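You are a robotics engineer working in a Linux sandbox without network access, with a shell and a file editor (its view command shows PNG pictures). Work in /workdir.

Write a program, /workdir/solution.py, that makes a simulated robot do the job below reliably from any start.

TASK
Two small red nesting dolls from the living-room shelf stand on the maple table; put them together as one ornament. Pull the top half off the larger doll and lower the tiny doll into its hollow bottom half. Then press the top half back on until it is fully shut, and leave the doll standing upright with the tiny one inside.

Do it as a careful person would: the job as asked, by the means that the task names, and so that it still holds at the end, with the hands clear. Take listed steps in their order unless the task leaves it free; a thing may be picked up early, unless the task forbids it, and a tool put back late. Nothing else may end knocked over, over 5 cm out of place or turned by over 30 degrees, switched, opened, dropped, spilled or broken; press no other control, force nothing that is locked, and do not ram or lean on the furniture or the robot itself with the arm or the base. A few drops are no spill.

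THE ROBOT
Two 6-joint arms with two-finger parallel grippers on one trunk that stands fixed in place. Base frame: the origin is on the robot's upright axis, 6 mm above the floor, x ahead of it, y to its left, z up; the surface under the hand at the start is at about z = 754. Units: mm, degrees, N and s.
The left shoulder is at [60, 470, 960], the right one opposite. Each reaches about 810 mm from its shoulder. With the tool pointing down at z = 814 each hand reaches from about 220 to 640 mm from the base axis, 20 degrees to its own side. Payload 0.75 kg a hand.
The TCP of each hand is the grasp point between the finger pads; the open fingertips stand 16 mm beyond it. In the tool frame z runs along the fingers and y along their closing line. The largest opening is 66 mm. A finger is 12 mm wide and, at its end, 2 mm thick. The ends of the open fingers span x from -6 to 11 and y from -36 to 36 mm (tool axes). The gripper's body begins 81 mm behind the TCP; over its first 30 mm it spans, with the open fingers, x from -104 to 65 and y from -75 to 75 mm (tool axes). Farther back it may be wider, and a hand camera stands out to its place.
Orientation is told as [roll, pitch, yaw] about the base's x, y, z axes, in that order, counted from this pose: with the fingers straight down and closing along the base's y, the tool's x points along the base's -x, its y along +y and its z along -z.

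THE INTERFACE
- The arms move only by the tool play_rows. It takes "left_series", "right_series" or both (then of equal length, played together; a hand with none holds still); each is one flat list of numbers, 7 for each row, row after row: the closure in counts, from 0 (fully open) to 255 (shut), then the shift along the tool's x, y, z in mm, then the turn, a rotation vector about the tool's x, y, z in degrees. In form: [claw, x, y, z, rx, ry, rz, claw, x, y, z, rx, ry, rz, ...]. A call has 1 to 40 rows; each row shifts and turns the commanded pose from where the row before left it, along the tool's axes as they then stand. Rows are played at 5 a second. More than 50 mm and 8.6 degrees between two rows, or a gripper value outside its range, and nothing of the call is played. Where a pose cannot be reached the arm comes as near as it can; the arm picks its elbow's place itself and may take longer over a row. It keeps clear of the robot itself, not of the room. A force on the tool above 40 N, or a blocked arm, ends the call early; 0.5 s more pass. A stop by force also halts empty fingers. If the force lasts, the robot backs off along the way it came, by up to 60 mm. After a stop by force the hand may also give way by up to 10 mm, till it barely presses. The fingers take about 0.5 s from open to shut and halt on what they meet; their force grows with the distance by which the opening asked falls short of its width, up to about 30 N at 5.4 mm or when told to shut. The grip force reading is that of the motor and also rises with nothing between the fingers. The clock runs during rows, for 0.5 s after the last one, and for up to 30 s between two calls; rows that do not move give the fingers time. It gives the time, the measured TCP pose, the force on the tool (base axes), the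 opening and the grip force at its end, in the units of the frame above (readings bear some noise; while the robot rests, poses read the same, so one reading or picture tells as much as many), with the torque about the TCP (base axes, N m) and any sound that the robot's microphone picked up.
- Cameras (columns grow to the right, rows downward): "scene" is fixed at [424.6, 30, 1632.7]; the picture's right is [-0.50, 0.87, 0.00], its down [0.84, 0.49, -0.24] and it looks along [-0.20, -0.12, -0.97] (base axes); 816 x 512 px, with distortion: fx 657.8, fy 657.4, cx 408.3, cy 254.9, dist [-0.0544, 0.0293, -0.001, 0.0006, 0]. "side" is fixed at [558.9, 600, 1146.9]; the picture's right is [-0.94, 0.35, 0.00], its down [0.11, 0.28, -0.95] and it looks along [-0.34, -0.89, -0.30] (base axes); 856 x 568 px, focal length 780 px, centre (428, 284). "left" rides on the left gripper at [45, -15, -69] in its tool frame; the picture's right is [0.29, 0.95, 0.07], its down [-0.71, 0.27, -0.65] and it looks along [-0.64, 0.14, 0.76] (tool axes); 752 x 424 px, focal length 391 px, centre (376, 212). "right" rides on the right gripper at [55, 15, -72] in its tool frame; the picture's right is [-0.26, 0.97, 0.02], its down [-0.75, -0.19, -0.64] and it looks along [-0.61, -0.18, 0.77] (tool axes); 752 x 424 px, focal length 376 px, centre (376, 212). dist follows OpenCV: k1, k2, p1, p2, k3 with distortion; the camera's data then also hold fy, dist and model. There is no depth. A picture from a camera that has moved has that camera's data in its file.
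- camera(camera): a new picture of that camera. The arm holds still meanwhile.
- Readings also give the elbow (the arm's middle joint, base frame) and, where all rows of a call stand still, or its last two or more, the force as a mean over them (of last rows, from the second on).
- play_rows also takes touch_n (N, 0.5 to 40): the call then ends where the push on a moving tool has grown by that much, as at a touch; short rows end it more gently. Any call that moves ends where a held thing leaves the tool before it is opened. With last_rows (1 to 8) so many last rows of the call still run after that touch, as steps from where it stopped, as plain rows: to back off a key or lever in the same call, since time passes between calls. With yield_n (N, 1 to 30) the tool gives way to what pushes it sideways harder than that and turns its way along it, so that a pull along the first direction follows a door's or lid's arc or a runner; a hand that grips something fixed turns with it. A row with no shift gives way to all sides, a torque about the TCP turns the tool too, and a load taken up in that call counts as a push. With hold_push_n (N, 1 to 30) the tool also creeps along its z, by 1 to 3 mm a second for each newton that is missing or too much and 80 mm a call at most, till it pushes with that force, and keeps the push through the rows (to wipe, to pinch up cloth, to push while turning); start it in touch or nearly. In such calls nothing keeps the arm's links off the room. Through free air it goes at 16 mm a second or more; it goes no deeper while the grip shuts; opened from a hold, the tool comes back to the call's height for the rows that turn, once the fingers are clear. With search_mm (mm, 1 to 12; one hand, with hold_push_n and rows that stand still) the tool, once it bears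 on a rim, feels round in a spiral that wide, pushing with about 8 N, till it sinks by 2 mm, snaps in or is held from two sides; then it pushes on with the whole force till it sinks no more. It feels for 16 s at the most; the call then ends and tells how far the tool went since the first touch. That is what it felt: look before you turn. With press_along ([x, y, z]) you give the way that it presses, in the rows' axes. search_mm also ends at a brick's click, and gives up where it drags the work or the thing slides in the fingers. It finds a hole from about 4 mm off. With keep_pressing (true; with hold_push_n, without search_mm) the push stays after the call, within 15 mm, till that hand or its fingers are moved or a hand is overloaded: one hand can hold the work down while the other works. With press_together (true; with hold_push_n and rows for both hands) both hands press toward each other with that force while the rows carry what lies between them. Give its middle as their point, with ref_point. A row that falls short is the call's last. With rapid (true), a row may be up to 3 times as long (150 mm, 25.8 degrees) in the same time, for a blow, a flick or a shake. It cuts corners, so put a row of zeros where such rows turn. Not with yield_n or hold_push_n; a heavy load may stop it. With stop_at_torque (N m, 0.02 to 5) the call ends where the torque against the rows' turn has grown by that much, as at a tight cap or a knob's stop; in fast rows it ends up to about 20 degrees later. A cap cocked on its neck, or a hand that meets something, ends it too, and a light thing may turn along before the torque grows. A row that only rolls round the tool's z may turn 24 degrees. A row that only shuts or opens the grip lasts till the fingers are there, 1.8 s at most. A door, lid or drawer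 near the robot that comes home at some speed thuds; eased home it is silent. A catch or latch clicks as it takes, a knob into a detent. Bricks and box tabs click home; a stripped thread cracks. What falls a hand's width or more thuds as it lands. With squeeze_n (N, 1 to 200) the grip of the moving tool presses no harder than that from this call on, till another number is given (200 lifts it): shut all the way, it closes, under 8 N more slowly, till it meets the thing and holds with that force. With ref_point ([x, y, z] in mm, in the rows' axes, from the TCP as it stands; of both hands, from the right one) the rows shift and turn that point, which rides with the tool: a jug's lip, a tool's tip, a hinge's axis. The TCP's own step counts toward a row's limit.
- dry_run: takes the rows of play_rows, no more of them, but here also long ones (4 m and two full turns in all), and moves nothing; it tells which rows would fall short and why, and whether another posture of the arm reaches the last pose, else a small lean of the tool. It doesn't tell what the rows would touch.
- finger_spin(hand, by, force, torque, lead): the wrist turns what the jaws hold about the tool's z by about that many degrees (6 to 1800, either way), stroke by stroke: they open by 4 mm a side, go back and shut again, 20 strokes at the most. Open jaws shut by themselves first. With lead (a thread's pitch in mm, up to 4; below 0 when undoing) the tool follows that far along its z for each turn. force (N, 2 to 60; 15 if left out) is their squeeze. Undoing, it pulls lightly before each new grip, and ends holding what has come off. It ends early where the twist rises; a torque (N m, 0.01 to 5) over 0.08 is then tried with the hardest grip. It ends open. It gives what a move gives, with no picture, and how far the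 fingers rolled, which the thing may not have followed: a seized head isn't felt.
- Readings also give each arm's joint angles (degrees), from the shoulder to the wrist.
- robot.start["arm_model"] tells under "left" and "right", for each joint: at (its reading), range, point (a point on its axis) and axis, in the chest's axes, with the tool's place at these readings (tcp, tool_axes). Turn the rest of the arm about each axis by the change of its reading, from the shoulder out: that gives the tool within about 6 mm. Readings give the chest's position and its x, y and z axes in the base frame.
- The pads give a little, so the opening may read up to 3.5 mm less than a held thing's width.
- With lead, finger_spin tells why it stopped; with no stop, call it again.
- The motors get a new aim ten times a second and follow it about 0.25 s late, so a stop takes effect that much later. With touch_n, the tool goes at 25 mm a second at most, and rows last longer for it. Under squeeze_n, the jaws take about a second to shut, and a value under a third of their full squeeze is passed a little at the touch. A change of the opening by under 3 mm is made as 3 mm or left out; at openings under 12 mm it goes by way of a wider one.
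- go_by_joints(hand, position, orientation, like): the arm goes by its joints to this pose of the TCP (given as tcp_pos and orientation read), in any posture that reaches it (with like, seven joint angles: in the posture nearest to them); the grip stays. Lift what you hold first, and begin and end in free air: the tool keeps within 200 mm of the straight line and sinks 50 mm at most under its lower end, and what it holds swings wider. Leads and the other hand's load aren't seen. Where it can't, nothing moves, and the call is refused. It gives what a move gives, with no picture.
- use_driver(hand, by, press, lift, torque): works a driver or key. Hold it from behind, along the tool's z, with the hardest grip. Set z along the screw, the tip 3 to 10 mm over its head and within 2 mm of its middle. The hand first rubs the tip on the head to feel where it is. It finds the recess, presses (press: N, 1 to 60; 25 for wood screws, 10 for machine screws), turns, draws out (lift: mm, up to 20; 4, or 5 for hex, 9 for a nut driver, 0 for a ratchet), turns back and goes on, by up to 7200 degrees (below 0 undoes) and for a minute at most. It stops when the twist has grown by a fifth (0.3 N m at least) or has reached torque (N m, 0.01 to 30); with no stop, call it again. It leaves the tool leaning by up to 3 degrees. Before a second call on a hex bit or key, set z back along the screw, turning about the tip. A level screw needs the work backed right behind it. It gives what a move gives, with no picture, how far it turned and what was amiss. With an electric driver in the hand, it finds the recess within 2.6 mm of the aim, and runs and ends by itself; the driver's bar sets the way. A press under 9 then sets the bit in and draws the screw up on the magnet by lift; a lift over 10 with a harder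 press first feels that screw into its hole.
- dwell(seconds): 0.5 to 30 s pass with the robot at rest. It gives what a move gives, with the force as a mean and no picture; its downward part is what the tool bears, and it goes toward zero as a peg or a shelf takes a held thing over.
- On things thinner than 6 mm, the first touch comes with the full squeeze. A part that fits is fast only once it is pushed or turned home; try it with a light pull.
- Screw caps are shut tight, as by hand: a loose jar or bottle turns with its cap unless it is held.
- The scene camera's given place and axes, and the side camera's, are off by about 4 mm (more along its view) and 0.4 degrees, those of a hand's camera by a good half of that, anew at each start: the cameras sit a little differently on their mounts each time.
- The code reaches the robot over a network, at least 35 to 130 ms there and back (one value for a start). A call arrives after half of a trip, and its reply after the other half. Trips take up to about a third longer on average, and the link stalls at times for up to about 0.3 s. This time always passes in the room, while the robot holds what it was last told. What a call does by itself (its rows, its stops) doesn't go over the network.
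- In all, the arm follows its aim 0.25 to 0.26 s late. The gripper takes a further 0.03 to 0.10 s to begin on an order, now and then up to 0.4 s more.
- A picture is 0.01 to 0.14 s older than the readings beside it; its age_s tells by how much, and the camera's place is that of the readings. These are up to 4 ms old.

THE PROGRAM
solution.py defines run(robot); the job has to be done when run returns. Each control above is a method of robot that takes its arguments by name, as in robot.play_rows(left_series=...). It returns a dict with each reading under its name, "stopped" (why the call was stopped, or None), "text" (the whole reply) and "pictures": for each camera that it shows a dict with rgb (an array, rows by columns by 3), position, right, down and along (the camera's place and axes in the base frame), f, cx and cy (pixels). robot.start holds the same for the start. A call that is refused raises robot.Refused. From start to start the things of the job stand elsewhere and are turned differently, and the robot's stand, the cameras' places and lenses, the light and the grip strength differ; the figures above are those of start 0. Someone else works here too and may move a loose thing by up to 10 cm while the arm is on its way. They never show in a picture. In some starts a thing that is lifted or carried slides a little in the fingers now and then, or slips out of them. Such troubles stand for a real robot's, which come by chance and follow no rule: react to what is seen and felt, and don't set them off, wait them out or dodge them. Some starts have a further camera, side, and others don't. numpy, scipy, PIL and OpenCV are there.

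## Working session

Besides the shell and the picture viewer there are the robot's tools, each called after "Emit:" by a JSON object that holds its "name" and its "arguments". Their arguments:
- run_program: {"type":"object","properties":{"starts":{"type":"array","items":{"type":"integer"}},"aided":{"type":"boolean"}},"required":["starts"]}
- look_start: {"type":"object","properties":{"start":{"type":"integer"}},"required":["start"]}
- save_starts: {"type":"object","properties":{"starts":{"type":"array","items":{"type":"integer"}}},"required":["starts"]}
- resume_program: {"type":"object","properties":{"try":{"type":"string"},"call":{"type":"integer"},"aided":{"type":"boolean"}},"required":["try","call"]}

Start 0 reads:
time_s: 0.0
left_tcp_pos: [344.1, 83.6, 1028.2]
left_orientation: [0.5, 0.5, -0.2]
left_force: [-0.6, -0.6, -0.3]
left_ft_torque: [-0.01, 0.02, 0.01]
left_grip_width: 66.0
left_finger_force: 0.0
left_joint angles: [53.6, 25.5, 0.0, 60.1, 0.1, 95.1, 53.5]
left_elbow: [169.0, 322.9, 1205.1]
right_tcp_pos: [265.7, -116.5, 1077.8]
right_orientation: [-0.5, 0.3, 0.0]
right_force: [-0.1, 0.2, 0.2]
right_ft_torque: [-0.01, -0.01, 0.01]
right_grip_width: 66.0
right_finger_force: 0.1
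right_joint angles: [59.8, 10.5, 0.0, 73.2, 0.0, 97.0, 59.8]
right_elbow: [117.0, -371.9, 1243.8]
chest position: [-0.1, -0.1, 959.9]
chest axes: [[1.0, 0.0, 0.0], [0.0, 1.0, 0.0], [0.0, 0.0, 1.0]]
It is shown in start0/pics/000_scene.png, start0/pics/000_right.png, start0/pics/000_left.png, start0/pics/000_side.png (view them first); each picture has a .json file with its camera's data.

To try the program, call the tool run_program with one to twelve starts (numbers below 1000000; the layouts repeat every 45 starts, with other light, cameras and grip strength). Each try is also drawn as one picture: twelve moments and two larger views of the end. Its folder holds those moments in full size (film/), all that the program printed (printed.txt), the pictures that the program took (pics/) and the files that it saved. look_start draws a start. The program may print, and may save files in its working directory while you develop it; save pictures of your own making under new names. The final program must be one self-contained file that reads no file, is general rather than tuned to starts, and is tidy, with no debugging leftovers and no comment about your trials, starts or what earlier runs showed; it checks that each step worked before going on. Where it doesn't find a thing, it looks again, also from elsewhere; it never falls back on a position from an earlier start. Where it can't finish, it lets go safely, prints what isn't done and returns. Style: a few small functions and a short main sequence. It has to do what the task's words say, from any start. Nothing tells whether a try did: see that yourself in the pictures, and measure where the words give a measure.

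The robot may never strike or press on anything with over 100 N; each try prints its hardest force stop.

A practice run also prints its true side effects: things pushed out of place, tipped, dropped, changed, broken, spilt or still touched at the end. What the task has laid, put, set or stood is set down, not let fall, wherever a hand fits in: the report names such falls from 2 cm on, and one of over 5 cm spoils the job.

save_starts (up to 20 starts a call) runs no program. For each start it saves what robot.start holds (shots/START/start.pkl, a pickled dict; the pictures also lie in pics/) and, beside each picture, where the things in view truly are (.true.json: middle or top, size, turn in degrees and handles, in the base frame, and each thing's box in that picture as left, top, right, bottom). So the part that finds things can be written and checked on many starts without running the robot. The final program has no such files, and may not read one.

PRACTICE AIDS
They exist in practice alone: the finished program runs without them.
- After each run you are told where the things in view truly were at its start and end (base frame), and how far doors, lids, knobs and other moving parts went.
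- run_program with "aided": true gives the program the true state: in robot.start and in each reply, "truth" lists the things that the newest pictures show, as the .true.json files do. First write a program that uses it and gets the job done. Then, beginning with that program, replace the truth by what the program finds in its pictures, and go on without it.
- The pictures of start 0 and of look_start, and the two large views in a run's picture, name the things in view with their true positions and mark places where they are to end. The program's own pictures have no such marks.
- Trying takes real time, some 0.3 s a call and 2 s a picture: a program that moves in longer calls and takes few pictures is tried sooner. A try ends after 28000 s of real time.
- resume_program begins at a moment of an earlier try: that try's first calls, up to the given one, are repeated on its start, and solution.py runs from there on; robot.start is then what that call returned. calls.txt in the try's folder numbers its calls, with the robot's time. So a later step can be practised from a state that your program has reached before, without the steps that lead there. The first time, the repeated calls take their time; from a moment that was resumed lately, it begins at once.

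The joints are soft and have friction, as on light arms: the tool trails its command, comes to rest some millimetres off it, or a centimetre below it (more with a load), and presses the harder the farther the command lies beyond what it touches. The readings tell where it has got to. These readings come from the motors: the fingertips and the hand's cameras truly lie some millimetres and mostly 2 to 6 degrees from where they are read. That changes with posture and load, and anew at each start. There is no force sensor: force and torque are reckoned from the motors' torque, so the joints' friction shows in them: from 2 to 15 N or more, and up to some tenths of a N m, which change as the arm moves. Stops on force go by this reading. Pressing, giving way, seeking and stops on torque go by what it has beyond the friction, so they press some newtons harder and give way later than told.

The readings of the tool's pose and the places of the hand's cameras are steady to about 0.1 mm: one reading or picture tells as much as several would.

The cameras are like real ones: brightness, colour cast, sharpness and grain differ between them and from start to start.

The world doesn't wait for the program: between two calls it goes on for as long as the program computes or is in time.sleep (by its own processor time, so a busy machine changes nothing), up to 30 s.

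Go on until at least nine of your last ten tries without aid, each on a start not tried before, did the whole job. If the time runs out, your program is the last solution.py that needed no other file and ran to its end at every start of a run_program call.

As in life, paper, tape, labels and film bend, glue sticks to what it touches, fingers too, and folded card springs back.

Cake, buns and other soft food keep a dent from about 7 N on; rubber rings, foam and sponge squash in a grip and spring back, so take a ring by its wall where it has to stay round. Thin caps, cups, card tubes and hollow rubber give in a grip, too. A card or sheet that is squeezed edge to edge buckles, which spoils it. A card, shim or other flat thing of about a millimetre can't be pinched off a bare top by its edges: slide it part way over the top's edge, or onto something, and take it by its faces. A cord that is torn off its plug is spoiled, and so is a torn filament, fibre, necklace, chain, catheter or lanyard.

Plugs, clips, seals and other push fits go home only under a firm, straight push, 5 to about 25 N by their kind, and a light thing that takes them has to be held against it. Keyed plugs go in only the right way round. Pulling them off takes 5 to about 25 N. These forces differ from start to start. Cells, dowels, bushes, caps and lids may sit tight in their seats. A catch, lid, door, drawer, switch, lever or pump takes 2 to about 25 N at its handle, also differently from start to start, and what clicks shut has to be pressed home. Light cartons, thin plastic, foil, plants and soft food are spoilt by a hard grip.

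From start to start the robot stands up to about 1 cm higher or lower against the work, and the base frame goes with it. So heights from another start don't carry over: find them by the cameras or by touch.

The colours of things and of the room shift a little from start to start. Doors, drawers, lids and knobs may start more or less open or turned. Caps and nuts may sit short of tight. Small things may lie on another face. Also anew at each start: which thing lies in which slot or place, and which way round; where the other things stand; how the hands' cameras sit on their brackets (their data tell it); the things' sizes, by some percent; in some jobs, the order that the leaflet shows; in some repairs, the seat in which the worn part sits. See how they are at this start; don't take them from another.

```bash
cd /workdir; ls -laR . | head -50; cat start0/pics/*.json
```

```text
.:
total 16
drwxr-xr-x  4 agent agent 4096 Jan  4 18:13 .
drwxr-xr-x 22 root  root  4096 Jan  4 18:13 ..
drwxr-xr-x  2 agent agent 4096 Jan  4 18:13 pics
drwxr-xr-x  3 agent agent 4096 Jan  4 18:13 start0

./pics:
total 8
drwxr-xr-x 2 agent agent 4096 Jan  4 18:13 .
drwxr-xr-x 4 agent agent 4096 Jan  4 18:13 ..

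./start0:
total 12
drwxr-xr-x 3 agent agent 4096 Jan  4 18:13 .
drwxr-xr-x 4 agent agent 4096 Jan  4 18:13 ..
drwxr-xr-x 2 agent agent 4096 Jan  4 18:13 pics

./start0/pics:
total 1896
drwxr-xr-x 2 agent agent   4096 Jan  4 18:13 .
drwxr-xr-x 3 agent agent   4096 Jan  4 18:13 ..
-rw-r--r-- 1 agent agent    196 Jan  1  1970 000_left.json
-rw-r--r-- 1 agent agent 441303 Jan  1  1970 000_left.png
-rw-r--r-- 1 agent agent    198 Jan  1  1970 000_right.json
-rw-r--r-- 1 agent agent 317180 Jan  1  1970 000_right.png
-rw-r--r-- 1 agent agent    272 Jan  1  1970 000_scene.json
-rw-r--r-- 1 agent agent 469510 Jan  1  1970 000_scene.png
-rw-r--r-- 1 agent agent    195 Jan  1  1970 000_side.json
-rw-r--r-- 1 agent agent 683346 Jan  1  1970 000_side.png
{"position": [300.3, 66.9, 1096.9], "right": [-0.2852, 0.9565, -0.0623], "down": [0.7184, 0.2563, 0.6466], "along": [0.6344, 0.1396, -0.7603], "f": 390.6, "cx": 376.0, "cy": 212.0, "age_s": 0.047}{"position": [209.6, -101.0, 1150.3], "right": [0.2607, 0.965, -0.0285], "down": [0.7479, -0.1831, 0.6381], "along": [0.6106, -0.1876, -0.7694], "f": 375.9, "cx": 376.0, "cy": 212.0, "age_s": 0.033}{"position": [424.6, 30.0, 1632.7], "right": [-0.4992, 0.8665, 0.0], "down": [0.8419, 0.4851, -0.2365], "along": [-0.205, -0.1181, -0.9716], "f": 657.8, "cx": 408.3, "cy": 254.9, "fy": 657.4, "dist": [-0.0544, 0.0293, -0.001, 0.0006, 0], "model": "radial", "age_s": 0.085}{"position": [558.9, 600.0, 1146.9], "right": [-0.9355, 0.3534, 0.0], "down": [0.107, 0.2832, -0.9531], "along": [-0.3368, -0.8916, -0.3027], "f": 780.3, "cx": 428.0, "cy": 284.0, "age_s": 0.122}
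```

View /workdir/start0/pics/000_scene.png

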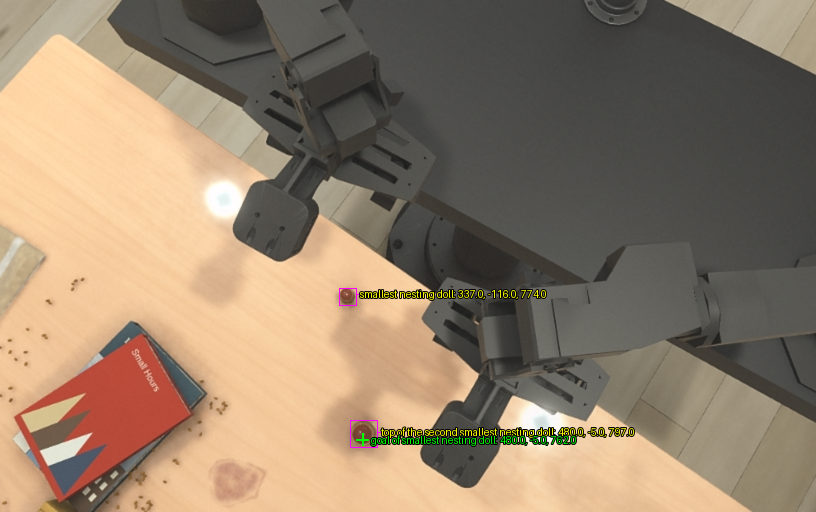

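View /workdir/start0/pics/000_right.png

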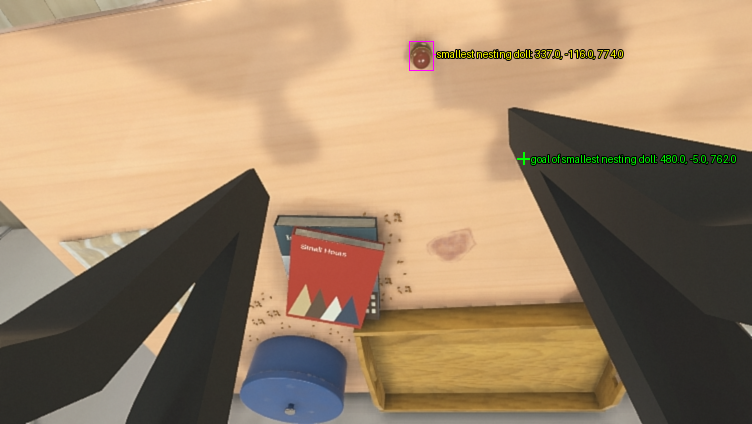

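View /workdir/start0/pics/000_left.png

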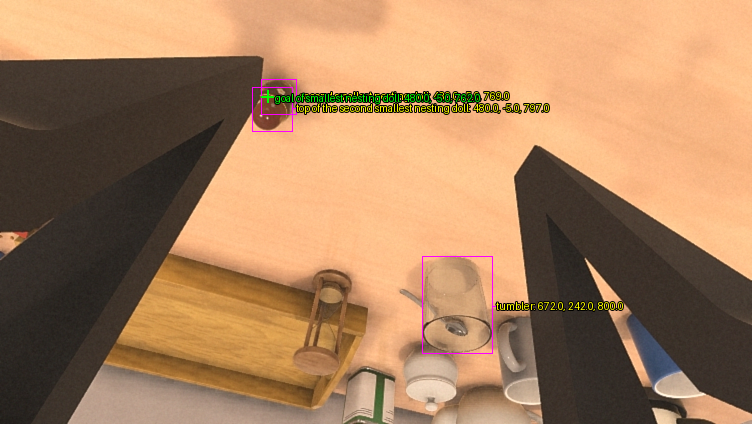

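View /workdir/start0/pics/000_side.png

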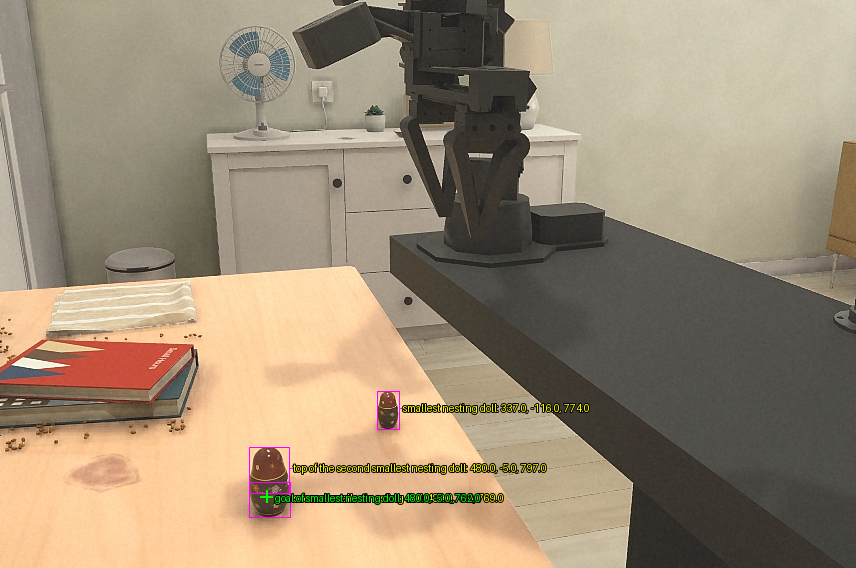

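Emit:
{"name": "save_starts", "arguments": {"starts": [0,1,2,3,4,5,6,7,8,9,10,11,12,13,14,15,16,17,18,19]}}

```text
shots/0: start.pkl, pics/000_scene.true.json, pics/000_right.true.json, pics/000_left.true.json, pics/000_side.true.json
shots/1: start.pkl, pics/000_scene.true.json, pics/000_right.true.json, pics/000_left.true.json, pics/000_side.true.json
shots/2: start.pkl, pics/000_scene.true.json, pics/000_right.true.json, pics/000_left.true.json, pics/000_side.true.json
shots/3: start.pkl, pics/000_scene.true.json, pics/000_right.true.json, pics/000_left.true.json, pics/000_side.true.json
shots/4: start.pkl, pics/000_scene.true.json, pics/000_right.true.json, pics/000_left.true.json, pics/000_side.true.json
shots/5: start.pkl, pics/000_scene.true.json, pics/000_right.true.json, pics/000_left.true.json, pics/000_side.true.json
shots/6: start.pkl, pics/000_scene.true.json, pics/000_right.true.json, pics/000_left.true.json, pics/000_side.true.json
shots/7: start.pkl, pics/000_scene.true.json, pics/000_right.true.json, pics/000_left.true.json, pics/000_side.true.json
shots/8: start.pkl, pics/000_scene.true.json, pics/000_right.true.json, pics/000_left.true.json, pics/000_side.true.json
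shots/9: start.pkl, pics/000_scene.true.json, pics/000_right.true.json, pics/000_left.true.json, pics/000_side.true.json
shots/10: start.pkl, pics/000_scene.true.json, pics/000_right.true.json, pics/000_left.true.json, pics/000_side.true.json
shots/11: start.pkl, pics/000_scene.true.json, pics/000_right.true.json, pics/000_left.true.json, pics/000_side.true.json
shots/12: start.pkl, pics/000_scene.true.json, pics/000_right.true.json, pics/000_left.true.json, pics/000_side.true.json
shots/13: start.pkl, pics/000_scene.true.json, pics/000_right.true.json, pics/000_left.true.json, pics/000_side.true.json
shots/14: start.pkl, pics/000_scene.true.json, pics/000_right.true.json, pics/000_left.true.json, pics/000_side.true.json
shots/15: start.pkl, pics/000_scene.true.json, pics/000_right.true.json, pics/000_left.true.json, pics/000_side.true.json
shots/16: start.pkl, pics/000_scene.true.json, pics/000_right.true.json, pics/000_left.true.json, pics/000_side.true.json
shots/17: start.pkl, pics/000_scene.true.json, pics/000_right.true.json, pics/000_left.true.json, pics/000_side.true.json
shots/18: start.pkl, pics/000_scene.true.json, pics/000_right.true.json, pics/000_left.true.json, pics/000_side.true.json
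shots/19: start.pkl, pics/000_scene.true.json, pics/000_right.true.json, pics/000_left.true.json, pics/000_side.true.json
```

Emit:
{"name": "save_starts", "arguments": {"starts": [20,21,22,23,24,25,26,27,28,29,30,31,32,33,34,35,36,37,38,39]}}

```text
shots/20: start.pkl, pics/000_scene.true.json, pics/000_right.true.json, pics/000_left.true.json, pics/000_side.true.json
shots/21: start.pkl, pics/000_scene.true.json, pics/000_right.true.json, pics/000_left.true.json, pics/000_side.true.json
shots/22: start.pkl, pics/000_scene.true.json, pics/000_right.true.json, pics/000_left.true.json, pics/000_side.true.json
shots/23: start.pkl, pics/000_scene.true.json, pics/000_right.true.json, pics/000_left.true.json, pics/000_side.true.json
shots/24: start.pkl, pics/000_scene.true.json, pics/000_right.true.json, pics/000_left.true.json, pics/000_side.true.json
shots/25: start.pkl, pics/000_scene.true.json, pics/000_right.true.json, pics/000_left.true.json, pics/000_side.true.json
shots/26: start.pkl, pics/000_scene.true.json, pics/000_right.true.json, pics/000_left.true.json, pics/000_side.true.json
shots/27: start.pkl, pics/000_scene.true.json, pics/000_right.true.json, pics/000_left.true.json, pics/000_side.true.json
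shots/28: start.pkl, pics/000_scene.true.json, pics/000_right.true.json, pics/000_left.true.json, pics/000_side.true.json
shots/29: start.pkl, pics/000_scene.true.json, pics/000_right.true.json, pics/000_left.true.json, pics/000_side.true.json
shots/30: start.pkl, pics/000_scene.true.json, pics/000_right.true.json, pics/000_left.true.json, pics/000_side.true.json
shots/31: start.pkl, pics/000_scene.true.json, pics/000_right.true.json, pics/000_left.true.json, pics/000_side.true.json
shots/32: start.pkl, pics/000_scene.true.json, pics/000_right.true.json, pics/000_left.true.json, pics/000_side.true.json
shots/33: start.pkl, pics/000_scene.true.json, pics/000_right.true.json, pics/000_left.true.json, pics/000_side.true.json
shots/34: start.pkl, pics/000_scene.true.json, pics/000_right.true.json, pics/000_left.true.json, pics/000_side.true.json
shots/35: start.pkl, pics/000_scene.true.json, pics/000_right.true.json, pics/000_left.true.json, pics/000_side.true.json
shots/36: start.pkl, pics/000_scene.true.json, pics/000_right.true.json, pics/000_left.true.json, pics/000_side.true.json
shots/37: start.pkl, pics/000_scene.true.json, pics/000_right.true.json, pics/000_left.true.json, pics/000_side.true.json
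shots/38: start.pkl, pics/000_scene.true.json, pics/000_right.true.json, pics/000_left.true.json, pics/000_side.true.json
shots/39: start.pkl, pics/000_scene.true.json, pics/000_right.true.json, pics/000_left.true.json, pics/000_side.true.json
```

```bash
cd /workdir; ls shots/0/pics; for f in shots/0/pics/*.true.json; do echo $f; cat $f; echo; done; python3 -c "
import pickle
d=pickle.load(open('shots/0/start.pkl','rb'))
for k,v in d.items():
    if k=='pictures':
        for c,p in v.items(): print(c,{a:(b if a!='rgb' else b.shape) for a,b in p.items()})
    else: print(k,':',v)
"; nproc; free -g; python3 -V; pip list 2>/dev/null
```

```text
000_left.json
000_left.png
000_left.true.json
000_right.json
000_right.png
000_right.true.json
000_scene.json
000_scene.png
000_scene.true.json
000_side.json
000_side.png
000_side.true.json
shots/0/pics/000_left.true.json
{"time_s": 0.0, "things": [{"name": "second smallest nesting doll", "centre": [480.0, -5.0, 769.0], "size": [34.0, 34.0, 30.0], "yaw": 69.0, "tilt": 0, "foot_top_z": [754.0, 784.0], "box": [261, 79, 296, 114]}, {"name": "smallest nesting doll", "centre": [337.0, -116.0, 774.0], "size": [23.0, 23.0, 39.0], "yaw": 68.0, "tilt": 0, "foot_top_z": [754.0, 793.0]}, {"name": "top of the second smallest nesting doll", "centre": [480.0, -5.0, 797.0], "size": [34.0, 34.0, 32.0], "yaw": 69.0, "tilt": 0, "foot_top_z": [781.0, 813.0], "box": [252, 87, 292, 131]}, {"name": "tumbler", "centre": [672.0, 242.0, 800.0], "size": [80.0, 78.0, 92.0], "yaw": 128.0, "tilt": 0, "foot_top_z": [754.0, 846.0], "box": [422, 256, 492, 353]}]}
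shots/0/pics/000_right.true.json
{"time_s": 0.0, "things": [{"name": "second smallest nesting doll", "centre": [480.0, -5.0, 769.0], "size": [34.0, 34.0, 30.0], "yaw": 69.0, "tilt": 0, "foot_top_z": [754.0, 784.0]}, {"name": "smallest nesting doll", "centre": [337.0, -116.0, 774.0], "size": [23.0, 23.0, 39.0], "yaw": 68.0, "tilt": 0, "foot_top_z": [754.0, 793.0], "box": [409, 41, 433, 70]}, {"name": "top of the second smallest nesting doll", "centre": [480.0, -5.0, 797.0], "size": [34.0, 34.0, 32.0], "yaw": 69.0, "tilt": 0, "foot_top_z": [781.0, 813.0]}, {"name": "tumbler", "centre": [672.0, 242.0, 800.0], "size": [80.0, 78.0, 92.0], "yaw": 128.0, "tilt": 0, "foot_top_z": [754.0, 846.0]}]}
shots/0/pics/000_scene.true.json
{"time_s": 0.0, "things": [{"name": "second smallest nesting doll", "centre": [480.0, -5.0, 769.0], "size": [34.0, 34.0, 30.0], "yaw": 69.0, "tilt": 0, "foot_top_z": [754.0, 784.0]}, {"name": "smallest nesting doll", "centre": [337.0, -116.0, 774.0], "size": [23.0, 23.0, 39.0], "yaw": 68.0, "tilt": 0, "foot_top_z": [754.0, 793.0], "box": [339, 288, 356, 305]}, {"name": "top of the second smallest nesting doll", "centre": [480.0, -5.0, 797.0], "size": [34.0, 34.0, 32.0], "yaw": 69.0, "tilt": 0, "foot_top_z": [781.0, 813.0], "box": [350, 420, 377, 447]}, {"name": "tumbler", "centre": [672.0, 242.0, 800.0], "size": [80.0, 78.0, 92.0], "yaw": 128.0, "tilt": 0, "foot_top_z": [754.0, 846.0]}]}
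shots/0/pics/000_side.true.json
{"time_s": 0.0, "things": [{"name": "second smallest nesting doll", "centre": [480.0, -5.0, 769.0], "size": [34.0, 34.0, 30.0], "yaw": 69.0, "tilt": 0, "foot_top_z": [754.0, 784.0], "box": [249, 482, 290, 517]}, {"name": "smallest nesting doll", "centre": [337.0, -116.0, 774.0], "size": [23.0, 23.0, 39.0], "yaw": 68.0, "tilt": 0, "foot_top_z": [754.0, 793.0], "box": [377, 391, 399, 429]}, {"name": "top of the second smallest nesting doll", "centre": [480.0, -5.0, 797.0], "size": [34.0, 34.0, 32.0], "yaw": 69.0, "tilt": 0, "foot_top_z": [781.0, 813.0], "box": [249, 447, 289, 493]}, {"name": "tumbler", "centre": [672.0, 242.0, 800.0], "size": [80.0, 78.0, 92.0], "yaw": 128.0, "tilt": 0, "foot_top_z": [754.0, 846.0]}]}
stopped : None
text : time_s: 0.0
left_tcp_pos: [344.1, 83.6, 1028.2]
left_orientation: [0.5, 0.5, -0.2]
left_force: [-0.6, -0.6, -0.3]
left_ft_torque: [-0.01, 0.02, 0.01]
left_grip_width: 66.0
left_finger_force: 0.0
left_joint angles: [53.6, 25.5, 0.0, 60.1, 0.1, 95.1, 53.5]
left_elbow: [169.0, 322.9, 1205.1]
right_tcp_pos: [265.7, -116.5, 1077.8]
right_orientation: [-0.5, 0.3, 0.0]
right_force: [-0.1, 0.2, 0.2]
right_ft_torque: [-0.01, -0.01, 0.01]
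right_grip_width: 66.0
right_finger_force: 0.1
right_joint angles: [59.8, 10.5, 0.0, 73.2, 0.0, 97.0, 59.8]
right_elbow: [117.0, -371.9, 1243.8]
chest position: [-0.1, -0.1, 959.9]
chest axes: [[1.0, 0.0, 0.0], [0.0, 1.0, 0.0], [0.0, 0.0, 1.0]]
time_s : 0.0
left_tcp_pos : [344.1, 83.6, 1028.2]
left_orientation : [0.5, 0.5, -0.2]
left_force : [-0.6, -0.6, -0.3]
left_ft_torque : [-0.01, 0.02, 0.01]
left_grip_width : 66.0
left_finger_force : 0.0
left_joint angles : [53.6, 25.5, 0.0, 60.1, 0.1, 95.1, 53.5]
left_elbow : [169.0, 322.9, 1205.1]
right_tcp_pos : [265.7, -116.5, 1077.8]
right_orientation : [-0.5, 0.3, 0.0]
right_force : [-0.1, 0.2, 0.2]
right_ft_torque : [-0.01, -0.01, 0.01]
right_grip_width : 66.0
right_finger_force : 0.1
right_joint angles : [59.8, 10.5, 0.0, 73.2, 0.0, 97.0, 59.8]
right_elbow : [117.0, -371.9, 1243.8]
chest position : [-0.1, -0.1, 959.9]
chest axes : [[1.0, 0.0, 0.0], [0.0, 1.0, 0.0], [0.0, 0.0, 1.0]]
scene {'position': array([ 424.6,   30. , 1632.7]), 'right': array([-0.4992,  0.8665,  0.    ]), 'down': array([ 0.8419,  0.4851, -0.2365]), 'along': array([-0.205 , -0.1181, -0.9716]), 'f': 657.8, 'cx': 408.3, 'cy': 254.9, 'fy': 657.4, 'dist': array([-0.0544,  0.0293, -0.001 ,  0.0006,  0.    ]), 'model': 'radial', 'age_s': 0.085, 'rgb': (512, 816, 3)}
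right {'position': array([ 209.6, -101. , 1150.3]), 'right': array([ 0.2607,  0.965 , -0.0285]), 'down': array([ 0.7479, -0.1831,  0.6381]), 'along': array([ 0.6106, -0.1876, -0.7694]), 'f': 375.9, 'cx': 376.0, 'cy': 212.0, 'age_s': 0.033, 'rgb': (424, 752, 3)}
left {'position': array([ 300.3,   66.9, 1096.9]), 'right': array([-0.2852,  0.9565, -0.0623]), 'down': array([0.7184, 0.2563, 0.6466]), 'along': array([ 0.6344,  0.1396, -0.7603]), 'f': 390.6, 'cx': 376.0, 'cy': 212.0, 'age_s': 0.047, 'rgb': (424, 752, 3)}
side {'position': array([ 558.9,  600. , 1146.9]), 'right': array([-0.9355,  0.3534,  0.    ]), 'down': array([ 0.107 ,  0.2832, -0.9531]), 'along': array([-0.3368, -0.8916, -0.3027]), 'f': 780.3, 'cx': 428.0, 'cy': 284.0, 'age_s': 0.122, 'rgb': (568, 856, 3)}
arm_model : {'left': {'at': [53.64, 25.53, 0.0, 60.07, 0.1, 95.14, 53.45], 'range': [[-175.0, 175.0], [-104.0, 70.0], [0.0, 0.0], [2.0, 178.0], [-175.0, 175.0], [-105.0, 126.0], [-175.0, 175.0]], 'point': [[60.0, 470.0, -48.1], [60.0, 470.0, 0.0], [60.0, 470.0, 0.0], [168.5, 322.6, 245.0], [286.7, 162.0, 260.4], [345.8, 81.7, 268.0], [344.9, 82.7, 163.3]], 'axis': [[0.0, 0.0, -1.0], [0.8054, 0.5928, 0.0], [0.0, 0.0, 0.0], [0.8054, 0.5928, 0.0], [-0.591, 0.803, -0.0767], [0.8054, 0.5927, -0.0017], [0.0091, -0.0095, 0.9999]], 'slides': [False, False, False, False, False, False, False], 'tcp': [344.1, 83.6, 68.3], 'tool_axes': [[-1.0, 0.0027, 0.0083], [0.0028, 1.0, 0.0094], [-0.0083, 0.0095, -0.9999]]}, 'right': {'at': [59.82, 10.45, 0.0, 73.18, 0.0, 96.98, 59.82], 'range': [[-175.0, 175.0], [-104.0, 70.0], [0.0, 0.0], [2.0, 178.0], [-175.0, 175.0], [-105.0, 126.0], [-175.0, 175.0]], 'point': [[60.0, -470.0, -48.0], [60.0, -470.0, 0.0], [60.0, -470.0, 0.0], [116.8, -372.3, 284.2], [216.7, -200.5, 306.4], [266.7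, -114.6, 317.5], [266.1, -115.6, 212.8]], 'axis': [[0.0, 0.0, 1.0], [-0.8645, 0.5027, 0.0], [0.0, 0.0, 0.0], [-0.8645, 0.5027, 0.0], [0.4996, 0.8591, 0.111], [-0.8645, 0.5027, -0.0001], [-0.0053, -0.0093, -0.9999]], 'slides': [False, False, False, False, False, False, False], 'tcp': [265.7, -116.5, 117.8], 'tool_axes': [[-1.0, 0.0008, 0.0045], [0.0008, 1.0, -0.0093], [-0.0045, -0.0093, -0.9999]]}}
2
               total        used        free      shared  buff/cache   available
Mem:               3           0           3           0           0           3
Swap:              0           0           0
Python 3.13.15
```

Emit:
{"name": "save_starts", "arguments": {"starts": [40,41,42,43,44,45,46,47,48,49,100,101,1000,1001,5000,5001,70001,70002,900001,900002]}}

```text
shots/40: start.pkl, pics/000_scene.true.json, pics/000_right.true.json, pics/000_left.true.json, pics/000_side.true.json
shots/41: start.pkl, pics/000_scene.true.json, pics/000_right.true.json, pics/000_left.true.json, pics/000_side.true.json
shots/42: start.pkl, pics/000_scene.true.json, pics/000_right.true.json, pics/000_left.true.json, pics/000_side.true.json
shots/43: start.pkl, pics/000_scene.true.json, pics/000_right.true.json, pics/000_left.true.json, pics/000_side.true.json
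shots/44: start.pkl, pics/000_scene.true.json, pics/000_right.true.json, pics/000_left.true.json, pics/000_side.true.json
shots/45: start.pkl, pics/000_scene.true.json, pics/000_right.true.json, pics/000_left.true.json, pics/000_side.true.json
shots/46: start.pkl, pics/000_scene.true.json, pics/000_right.true.json, pics/000_left.true.json, pics/000_side.true.json
shots/47: start.pkl, pics/000_scene.true.json, pics/000_right.true.json, pics/000_left.true.json, pics/000_side.true.json
shots/48: start.pkl, pics/000_scene.true.json, pics/000_right.true.json, pics/000_left.true.json, pics/000_side.true.json
shots/49: start.pkl, pics/000_scene.true.json, pics/000_right.true.json, pics/000_left.true.json, pics/000_side.true.json
shots/100: start.pkl, pics/000_scene.true.json, pics/000_right.true.json, pics/000_left.true.json, pics/000_side.true.json
shots/101: start.pkl, pics/000_scene.true.json, pics/000_right.true.json, pics/000_left.true.json, pics/000_side.true.json
shots/1000: start.pkl, pics/000_scene.true.json, pics/000_right.true.json, pics/000_left.true.json, pics/000_side.true.json
shots/1001: start.pkl, pics/000_scene.true.json, pics/000_right.true.json, pics/000_left.true.json, pics/000_side.true.json
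shots/5000: start.pkl, pics/000_scene.true.json, pics/000_right.true.json, pics/000_left.true.json, pics/000_side.true.json
shots/5001: start.pkl, pics/000_scene.true.json, pics/000_right.true.json, pics/000_left.true.json, pics/000_side.true.json
shots/70001: start.pkl, pics/000_scene.true.json, pics/000_right.true.json, pics/000_left.true.json, pics/000_side.true.json
shots/70002: start.pkl, pics/000_scene.true.json, pics/000_right.true.json, pics/000_left.true.json, pics/000_side.true.json
shots/900001: start.pkl, pics/000_scene.true.json, pics/000_right.true.json, pics/000_left.true.json, pics/000_side.true.json
shots/900002: start.pkl, pics/000_scene.true.json, pics/000_right.true.json, pics/000_left.true.json, pics/000_side.true.json
```

```bash
cd /workdir; cat > lst.py <<'E'
import pickle,json,glob,os,numpy as np
for s in sorted(int(x) for x in os.listdir('shots')):
    d=pickle.load(open(f'shots/{s}/start.pkl','rb'))
    t={x['name']:x for x in json.load(open(f'shots/{s}/pics/000_scene.true.json'))['things']}
    b=t.get('second smallest nesting doll');sm=t.get('smallest nesting doll');tp=t.get('top of the second smallest nesting doll')
    f=lambda x:None if x is None else (x['centre'][:2],x['size'][0],x['foot_top_z'],'box' in x)
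    print(s,f(b),f(tp)[2:],f(sm),[ (k,v['centre']) for k,v in t.items() if 'doll' not in k],list(d['pictures'])[3:])
print()
for s in sorted(int(x) for x in os.listdir('shots')):
    d=pickle.load(open(f'shots/{s}/start.pkl','rb'))
    print(s,d['left_tcp_pos'],d['left_orientation'],d['right_tcp_pos'],d['right_orientation'],d['pictures']['scene']['position'],d['pictures']['scene']['along'],d['pictures']['scene']['f'],d['pictures'].get('side',{}).get('position'))
E
python3 lst.py; python3 -c "import cv2,scipy,numpy;print(cv2.__version__,scipy.__version__,numpy.__version__)"; python3 -c "import matplotlib"; python3 -c "import torch"; python3 -c "import sklearn"; which gcc
```

```text
0 ([480.0, -5.0], 34.0, [754.0, 784.0], False) ([781.0, 813.0], True) ([337.0, -116.0], 23.0, [754.0, 793.0], True) [('tumbler', [672.0, 242.0, 800.0])] ['side']
1 ([508.0, -58.0], 29.0, [761.0, 786.0], True) ([784.0, 812.0], True) ([468.0, -21.0], 19.0, [761.0, 794.0], True) [('poetry book', [613.0, -391.0, 794.0]), ('travel book', [613.0, -391.0, 773.0])] ['side']
2 ([408.0, 71.0], 33.0, [758.0, 787.0], True) ([784.0, 816.0], True) ([292.0, -84.0], 22.0, [758.0, 796.0], True) [('poetry book', [551.0, -196.0, 791.0]), ('travel book', [551.0, -196.0, 770.0]), ('tumbler', [496.0, 428.0, 804.0]), ('tea timer', [654.0, 300.0, 820.0])] ['side']
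3 ([439.0, 79.0], 31.0, [751.0, 779.0], True) ([776.0, 806.0], True) ([330.0, 89.0], 21.0, [751.0, 787.0], True) [('poetry book', [624.0, -229.0, 784.0]), ('tumbler', [527.0, 443.0, 797.0]), ('travel book', [625.0, -230.0, 763.0])] ['side']
4 ([442.0, 8.0], 31.0, [752.0, 779.0], True) ([776.0, 805.0], True) ([458.0, -85.0], 20.0, [752.0, 787.0], True) [('tea timer', [671.0, 129.0, 815.0]), ('poetry book', [620.0, -387.0, 785.0])] ['side']
5 ([446.0, 92.0], 34.0, [765.0, 795.0], True) ([792.0, 824.0], True) ([366.0, 51.0], 22.0, [765.0, 804.0], True) [('tea timer', [637.0, 326.0, 828.0]), ('poetry book', [632.0, -234.0, 798.0]), ('travel book', [632.0, -234.0, 777.0]), ('tumbler', [628.0, 419.0, 811.0])] ['side']
6 ([473.0, 72.0], 33.0, [751.0, 780.0], True) ([777.0, 809.0], True) ([381.0, 7.0], 22.0, [751.0, 789.0], True) [('poetry book', [618.0, -256.0, 784.0]), ('travel book', [618.0, -256.0, 763.0]), ('tumbler', [575.0, 430.0, 797.0])] ['side']
7 ([501.0, 92.0], 30.0, [764.0, 790.0], True) ([788.0, 816.0], True) ([436.0, 24.0], 20.0, [764.0, 798.0], True) [] ['side']
8 ([439.0, -27.0], 33.0, [754.0, 783.0], True) ([780.0, 812.0], True) ([306.0, -121.0], 22.0, [754.0, 792.0], True) [('poetry book', [563.0, -354.0, 787.0]), ('travel book', [563.0, -354.0, 766.0]), ('tea timer', [692.0, 147.0, 816.0]), ('tumbler', [633.0, 266.0, 800.0])] ['side']
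9 ([484.0, -27.0], 33.0, [765.0, 794.0], True) ([791.0, 822.0], True) ([373.0, -219.0], 22.0, [765.0, 802.0], True) [('poetry book', [627.0, -392.0, 798.0]), ('travel book', [628.0, -392.0, 777.0])] ['side']
10 ([417.0, 65.0], 32.0, [751.0, 779.0], True) ([776.0, 807.0], True) ([364.0, -16.0], 21.0, [751.0, 787.0], True) [('poetry book', [576.0, -297.0, 784.0]), ('travel book', [576.0, -297.0, 763.0])] ['side']
11 ([469.0, 17.0], 33.0, [766.0, 794.0], True) ([791.0, 822.0], True) ([609.0, -87.0], 22.0, [766.0, 803.0], True) [('tumbler', [566.0, 366.0, 812.0]), ('tea timer', [676.0, 254.0, 828.0]), ('poetry book', [614.0, -295.0, 799.0]), ('travel book', [614.0, -295.0, 778.0])] ['side']
12 ([489.0, 116.0], 33.0, [758.0, 787.0], True) ([784.0, 816.0], True) ([394.0, 46.0], 22.0, [758.0, 796.0], True) [('tea timer', [677.0, 296.0, 821.0]), ('tumbler', [614.0, 457.0, 804.0]), ('mug', [600.0, 568.0, 806.0])] ['side']
13 ([444.0, 98.0], 33.0, [767.0, 796.0], True) ([793.0, 825.0], True) ([539.0, 112.0], 22.0, [767.0, 805.0], True) [('tumbler', [541.0, 404.0, 813.0]), ('poetry book', [583.0, -210.0, 800.0]), ('travel book', [583.0, -210.0, 779.0]), ('tea timer', [726.0, 354.0, 829.0]), ('mug', [617.0, 617.0, 814.0])] ['side']
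14 ([409.0, 9.0], 31.0, [755.0, 782.0], True) ([779.0, 809.0], True) ([451.0, -114.0], 21.0, [755.0, 790.0], True) [('poetry book', [510.0, -327.0, 788.0]), ('travel book', [511.0, -327.0, 767.0]), ('tea timer', [697.0, 161.0, 817.0]), ('tumbler', [653.0, 309.0, 801.0])] ['side']
15 ([434.0, 47.0], 32.0, [761.0, 789.0], True) ([786.0, 816.0], True) ([541.0, -31.0], 21.0, [761.0, 797.0], True) [('poetry book', [568.0, -276.0, 794.0]), ('travel book', [568.0, -276.0, 773.0]), ('tumbler', [570.0, 333.0, 807.0])] ['side']
16 ([431.0, 62.0], 33.0, [767.0, 797.0], True) ([793.0, 825.0], True) ([417.0, -72.0], 22.0, [767.0, 805.0], True) [('poetry book', [602.0, -246.0, 800.0]), ('travel book', [602.0, -246.0, 779.0]), ('tumbler', [521.0, 401.0, 813.0]), ('tea timer', [668.0, 241.0, 830.0])] ['side']
17 ([425.0, 39.0], 29.0, [762.0, 788.0], True) ([786.0, 814.0], True) ([403.0, -132.0], 19.0, [762.0, 796.0], True) [('poetry book', [566.0, -289.0, 795.0]), ('travel book', [566.0, -289.0, 774.0]), ('tea timer', [673.0, 147.0, 825.0]), ('tumbler', [605.0, 341.0, 808.0])] ['side']
18 ([499.0, 42.0], 33.0, [755.0, 783.0], True) ([780.0, 812.0], True) ([570.0, -145.0], 22.0, [755.0, 792.0], True) [('tumbler', [596.0, 321.0, 801.0]), ('poetry book', [609.0, -285.0, 788.0]), ('tea timer', [755.0, 179.0, 817.0]), ('travel book', [609.0, -286.0, 767.0])] ['side']
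19 ([440.0, 101.0], 34.0, [758.0, 788.0], True) ([785.0, 818.0], True) ([382.0, -66.0], 23.0, [758.0, 797.0], True) [('tea timer', [640.0, 259.0, 821.0]), ('tumbler', [567.0, 438.0, 804.0]), ('poetry book', [620.0, -250.0, 791.0]), ('travel book', [620.0, -250.0, 770.0])] ['side']
20 ([409.0, 63.0], 30.0, [754.0, 780.0], True) ([777.0, 806.0], True) ([394.0, -34.0], 20.0, [754.0, 788.0], True) [('tumbler', [558.0, 320.0, 800.0]), ('tea timer', [684.0, 244.0, 816.0]), ('mug', [552.0, 495.0, 801.0]), ('poetry book', [540.0, -227.0, 787.0]), ('travel book', [541.0, -227.0, 766.0]), ('teaspoon', [664.0, 390.0, 761.0])] ['side']
21 ([524.0, -723.0], 34.0, [762.0, 792.0], True) ([789.0, 821.0], True) ([461.0, -798.0], 23.0, [762.0, 801.0], True) [] ['side']
22 ([420.0, 55.0], 30.0, [758.0, 784.0], True) ([782.0, 810.0], True) ([322.0, 37.0], 20.0, [758.0, 792.0], True) [('tumbler', [516.0, 340.0, 804.0]), ('tea timer', [604.0, 262.0, 821.0]), ('poetry book', [577.0, -204.0, 791.0]), ('travel book', [577.0, -204.0, 770.0]), ('teaspoon', [641.0, 370.0, 765.0])] ['side']
23 ([423.0, 10.0], 31.0, [763.0, 789.0], False) ([787.0, 816.0], True) ([548.0, -17.0], 20.0, [763.0, 797.0], True) [('poetry book', [546.0, -313.0, 796.0]), ('travel book', [546.0, -313.0, 775.0]), ('tumbler', [562.0, 296.0, 809.0]), ('tea timer', [655.0, 159.0, 825.0])] ['side']
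24 ([429.0, 97.0], 33.0, [765.0, 794.0], True) ([791.0, 823.0], True) ([506.0, 25.0], 22.0, [765.0, 803.0], True) [('poetry book', [606.0, -179.0, 798.0]), ('tea timer', [651.0, 234.0, 827.0]), ('travel book', [606.0, -179.0, 777.0]), ('tumbler', [554.0, 471.0, 811.0])] ['side']
25 ([488.0, -46.0], 30.0, [769.0, 796.0], True) ([793.0, 822.0], True) ([462.0, -229.0], 20.0, [769.0, 804.0], True) [('tumbler', [678.0, 250.0, 815.0]), ('tea timer', [737.0, 101.0, 832.0]), ('poetry book', [659.0, -404.0, 802.0])] ['side']
26 ([441.0, 51.0], 30.0, [768.0, 794.0], True) ([791.0, 819.0], True) ([361.0, -56.0], 20.0, [768.0, 802.0], True) [('tumbler', [582.0, 333.0, 814.0]), ('tea timer', [681.0, 191.0, 830.0]), ('mug', [580.0, 509.0, 815.0])] ['side']
27 ([511.0, 57.0], 31.0, [769.0, 796.0], True) ([793.0, 822.0], True) ([501.0, -23.0], 20.0, [769.0, 804.0], True) [('poetry book', [656.0, -286.0, 802.0]), ('travel book', [657.0, -286.0, 781.0]), ('tumbler', [610.0, 395.0, 815.0])] ['side']
28 ([411.0, 109.0], 32.0, [766.0, 794.0], True) ([791.0, 822.0], True) ([307.0, 21.0], 21.0, [766.0, 803.0], True) [('tumbler', [550.0, 469.0, 812.0]), ('tea timer', [658.0, 298.0, 828.0]), ('poetry book', [567.0, -213.0, 799.0]), ('mug', [564.0, 571.0, 813.0]), ('travel book', [567.0, -213.0, 778.0])] ['side']
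29 ([446.0, -14.0], 31.0, [756.0, 783.0], True) ([780.0, 809.0], True) ([372.0, -61.0], 20.0, [756.0, 791.0], True) [('poetry book', [586.0, -360.0, 789.0]), ('travel book', [586.0, -360.0, 768.0]), ('tea timer', [720.0, 131.0, 819.0]), ('tumbler', [648.0, 311.0, 802.0])] ['side']
30 ([431.0, 115.0], 34.0, [769.0, 798.0], True) ([795.0, 827.0], True) ([520.0, -21.0], 22.0, [769.0, 807.0], True) [('poetry book', [591.0, -218.0, 802.0]), ('travel book', [591.0, -218.0, 781.0]), ('tea timer', [638.0, 293.0, 831.0])] ['side']
31 ([468.0, 148.0], 33.0, [756.0, 785.0], True) ([782.0, 814.0], True) ([591.0, 130.0], 22.0, [756.0, 794.0], True) [('tea timer', [670.0, 321.0, 819.0]), ('tumbler', [588.0, 499.0, 802.0])] ['side']
32 ([420.0, -3.0], 30.0, [757.0, 783.0], True) ([780.0, 809.0], True) ([369.0, -112.0], 20.0, [757.0, 791.0], True) [('tumbler', [548.0, 288.0, 803.0]), ('poetry book', [653.0, -300.0, 790.0]), ('tea timer', [650.0, 196.0, 820.0]), ('travel book', [653.0, -300.0, 769.0])] ['side']
4.12.0 1.16.1 2.3.5Traceback (most recent call last):
  File "/workdir/lst.py", line 7, in <module>
    print(s,f(b),f(tp)[2:],f(sm),[ (k,v['centre']) for k,v in t.items() if 'doll' not in k],list(d['pictures'])[3:])
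                 ~~~~~^^^^
TypeError: 'NoneType' object is not subscriptable
Traceback (most recent call last):
  File "<string>", line 1, in <module>
    import matplotlib
ModuleNotFoundError: No module named 'matplotlib'
Traceback (most recent call last):
  File "<string>", line 1, in <module>
    import torch
ModuleNotFoundError: No module named 'torch'
Traceback (most recent call last):
  File "<string>", line 1, in <module>
    import sklearn
ModuleNotFoundError: No module named 'sklearn'
which: no gcc in (/usr/local/sbin:/usr/local/bin:/usr/sbin:/usr/bin:/sbin:/bin)
```

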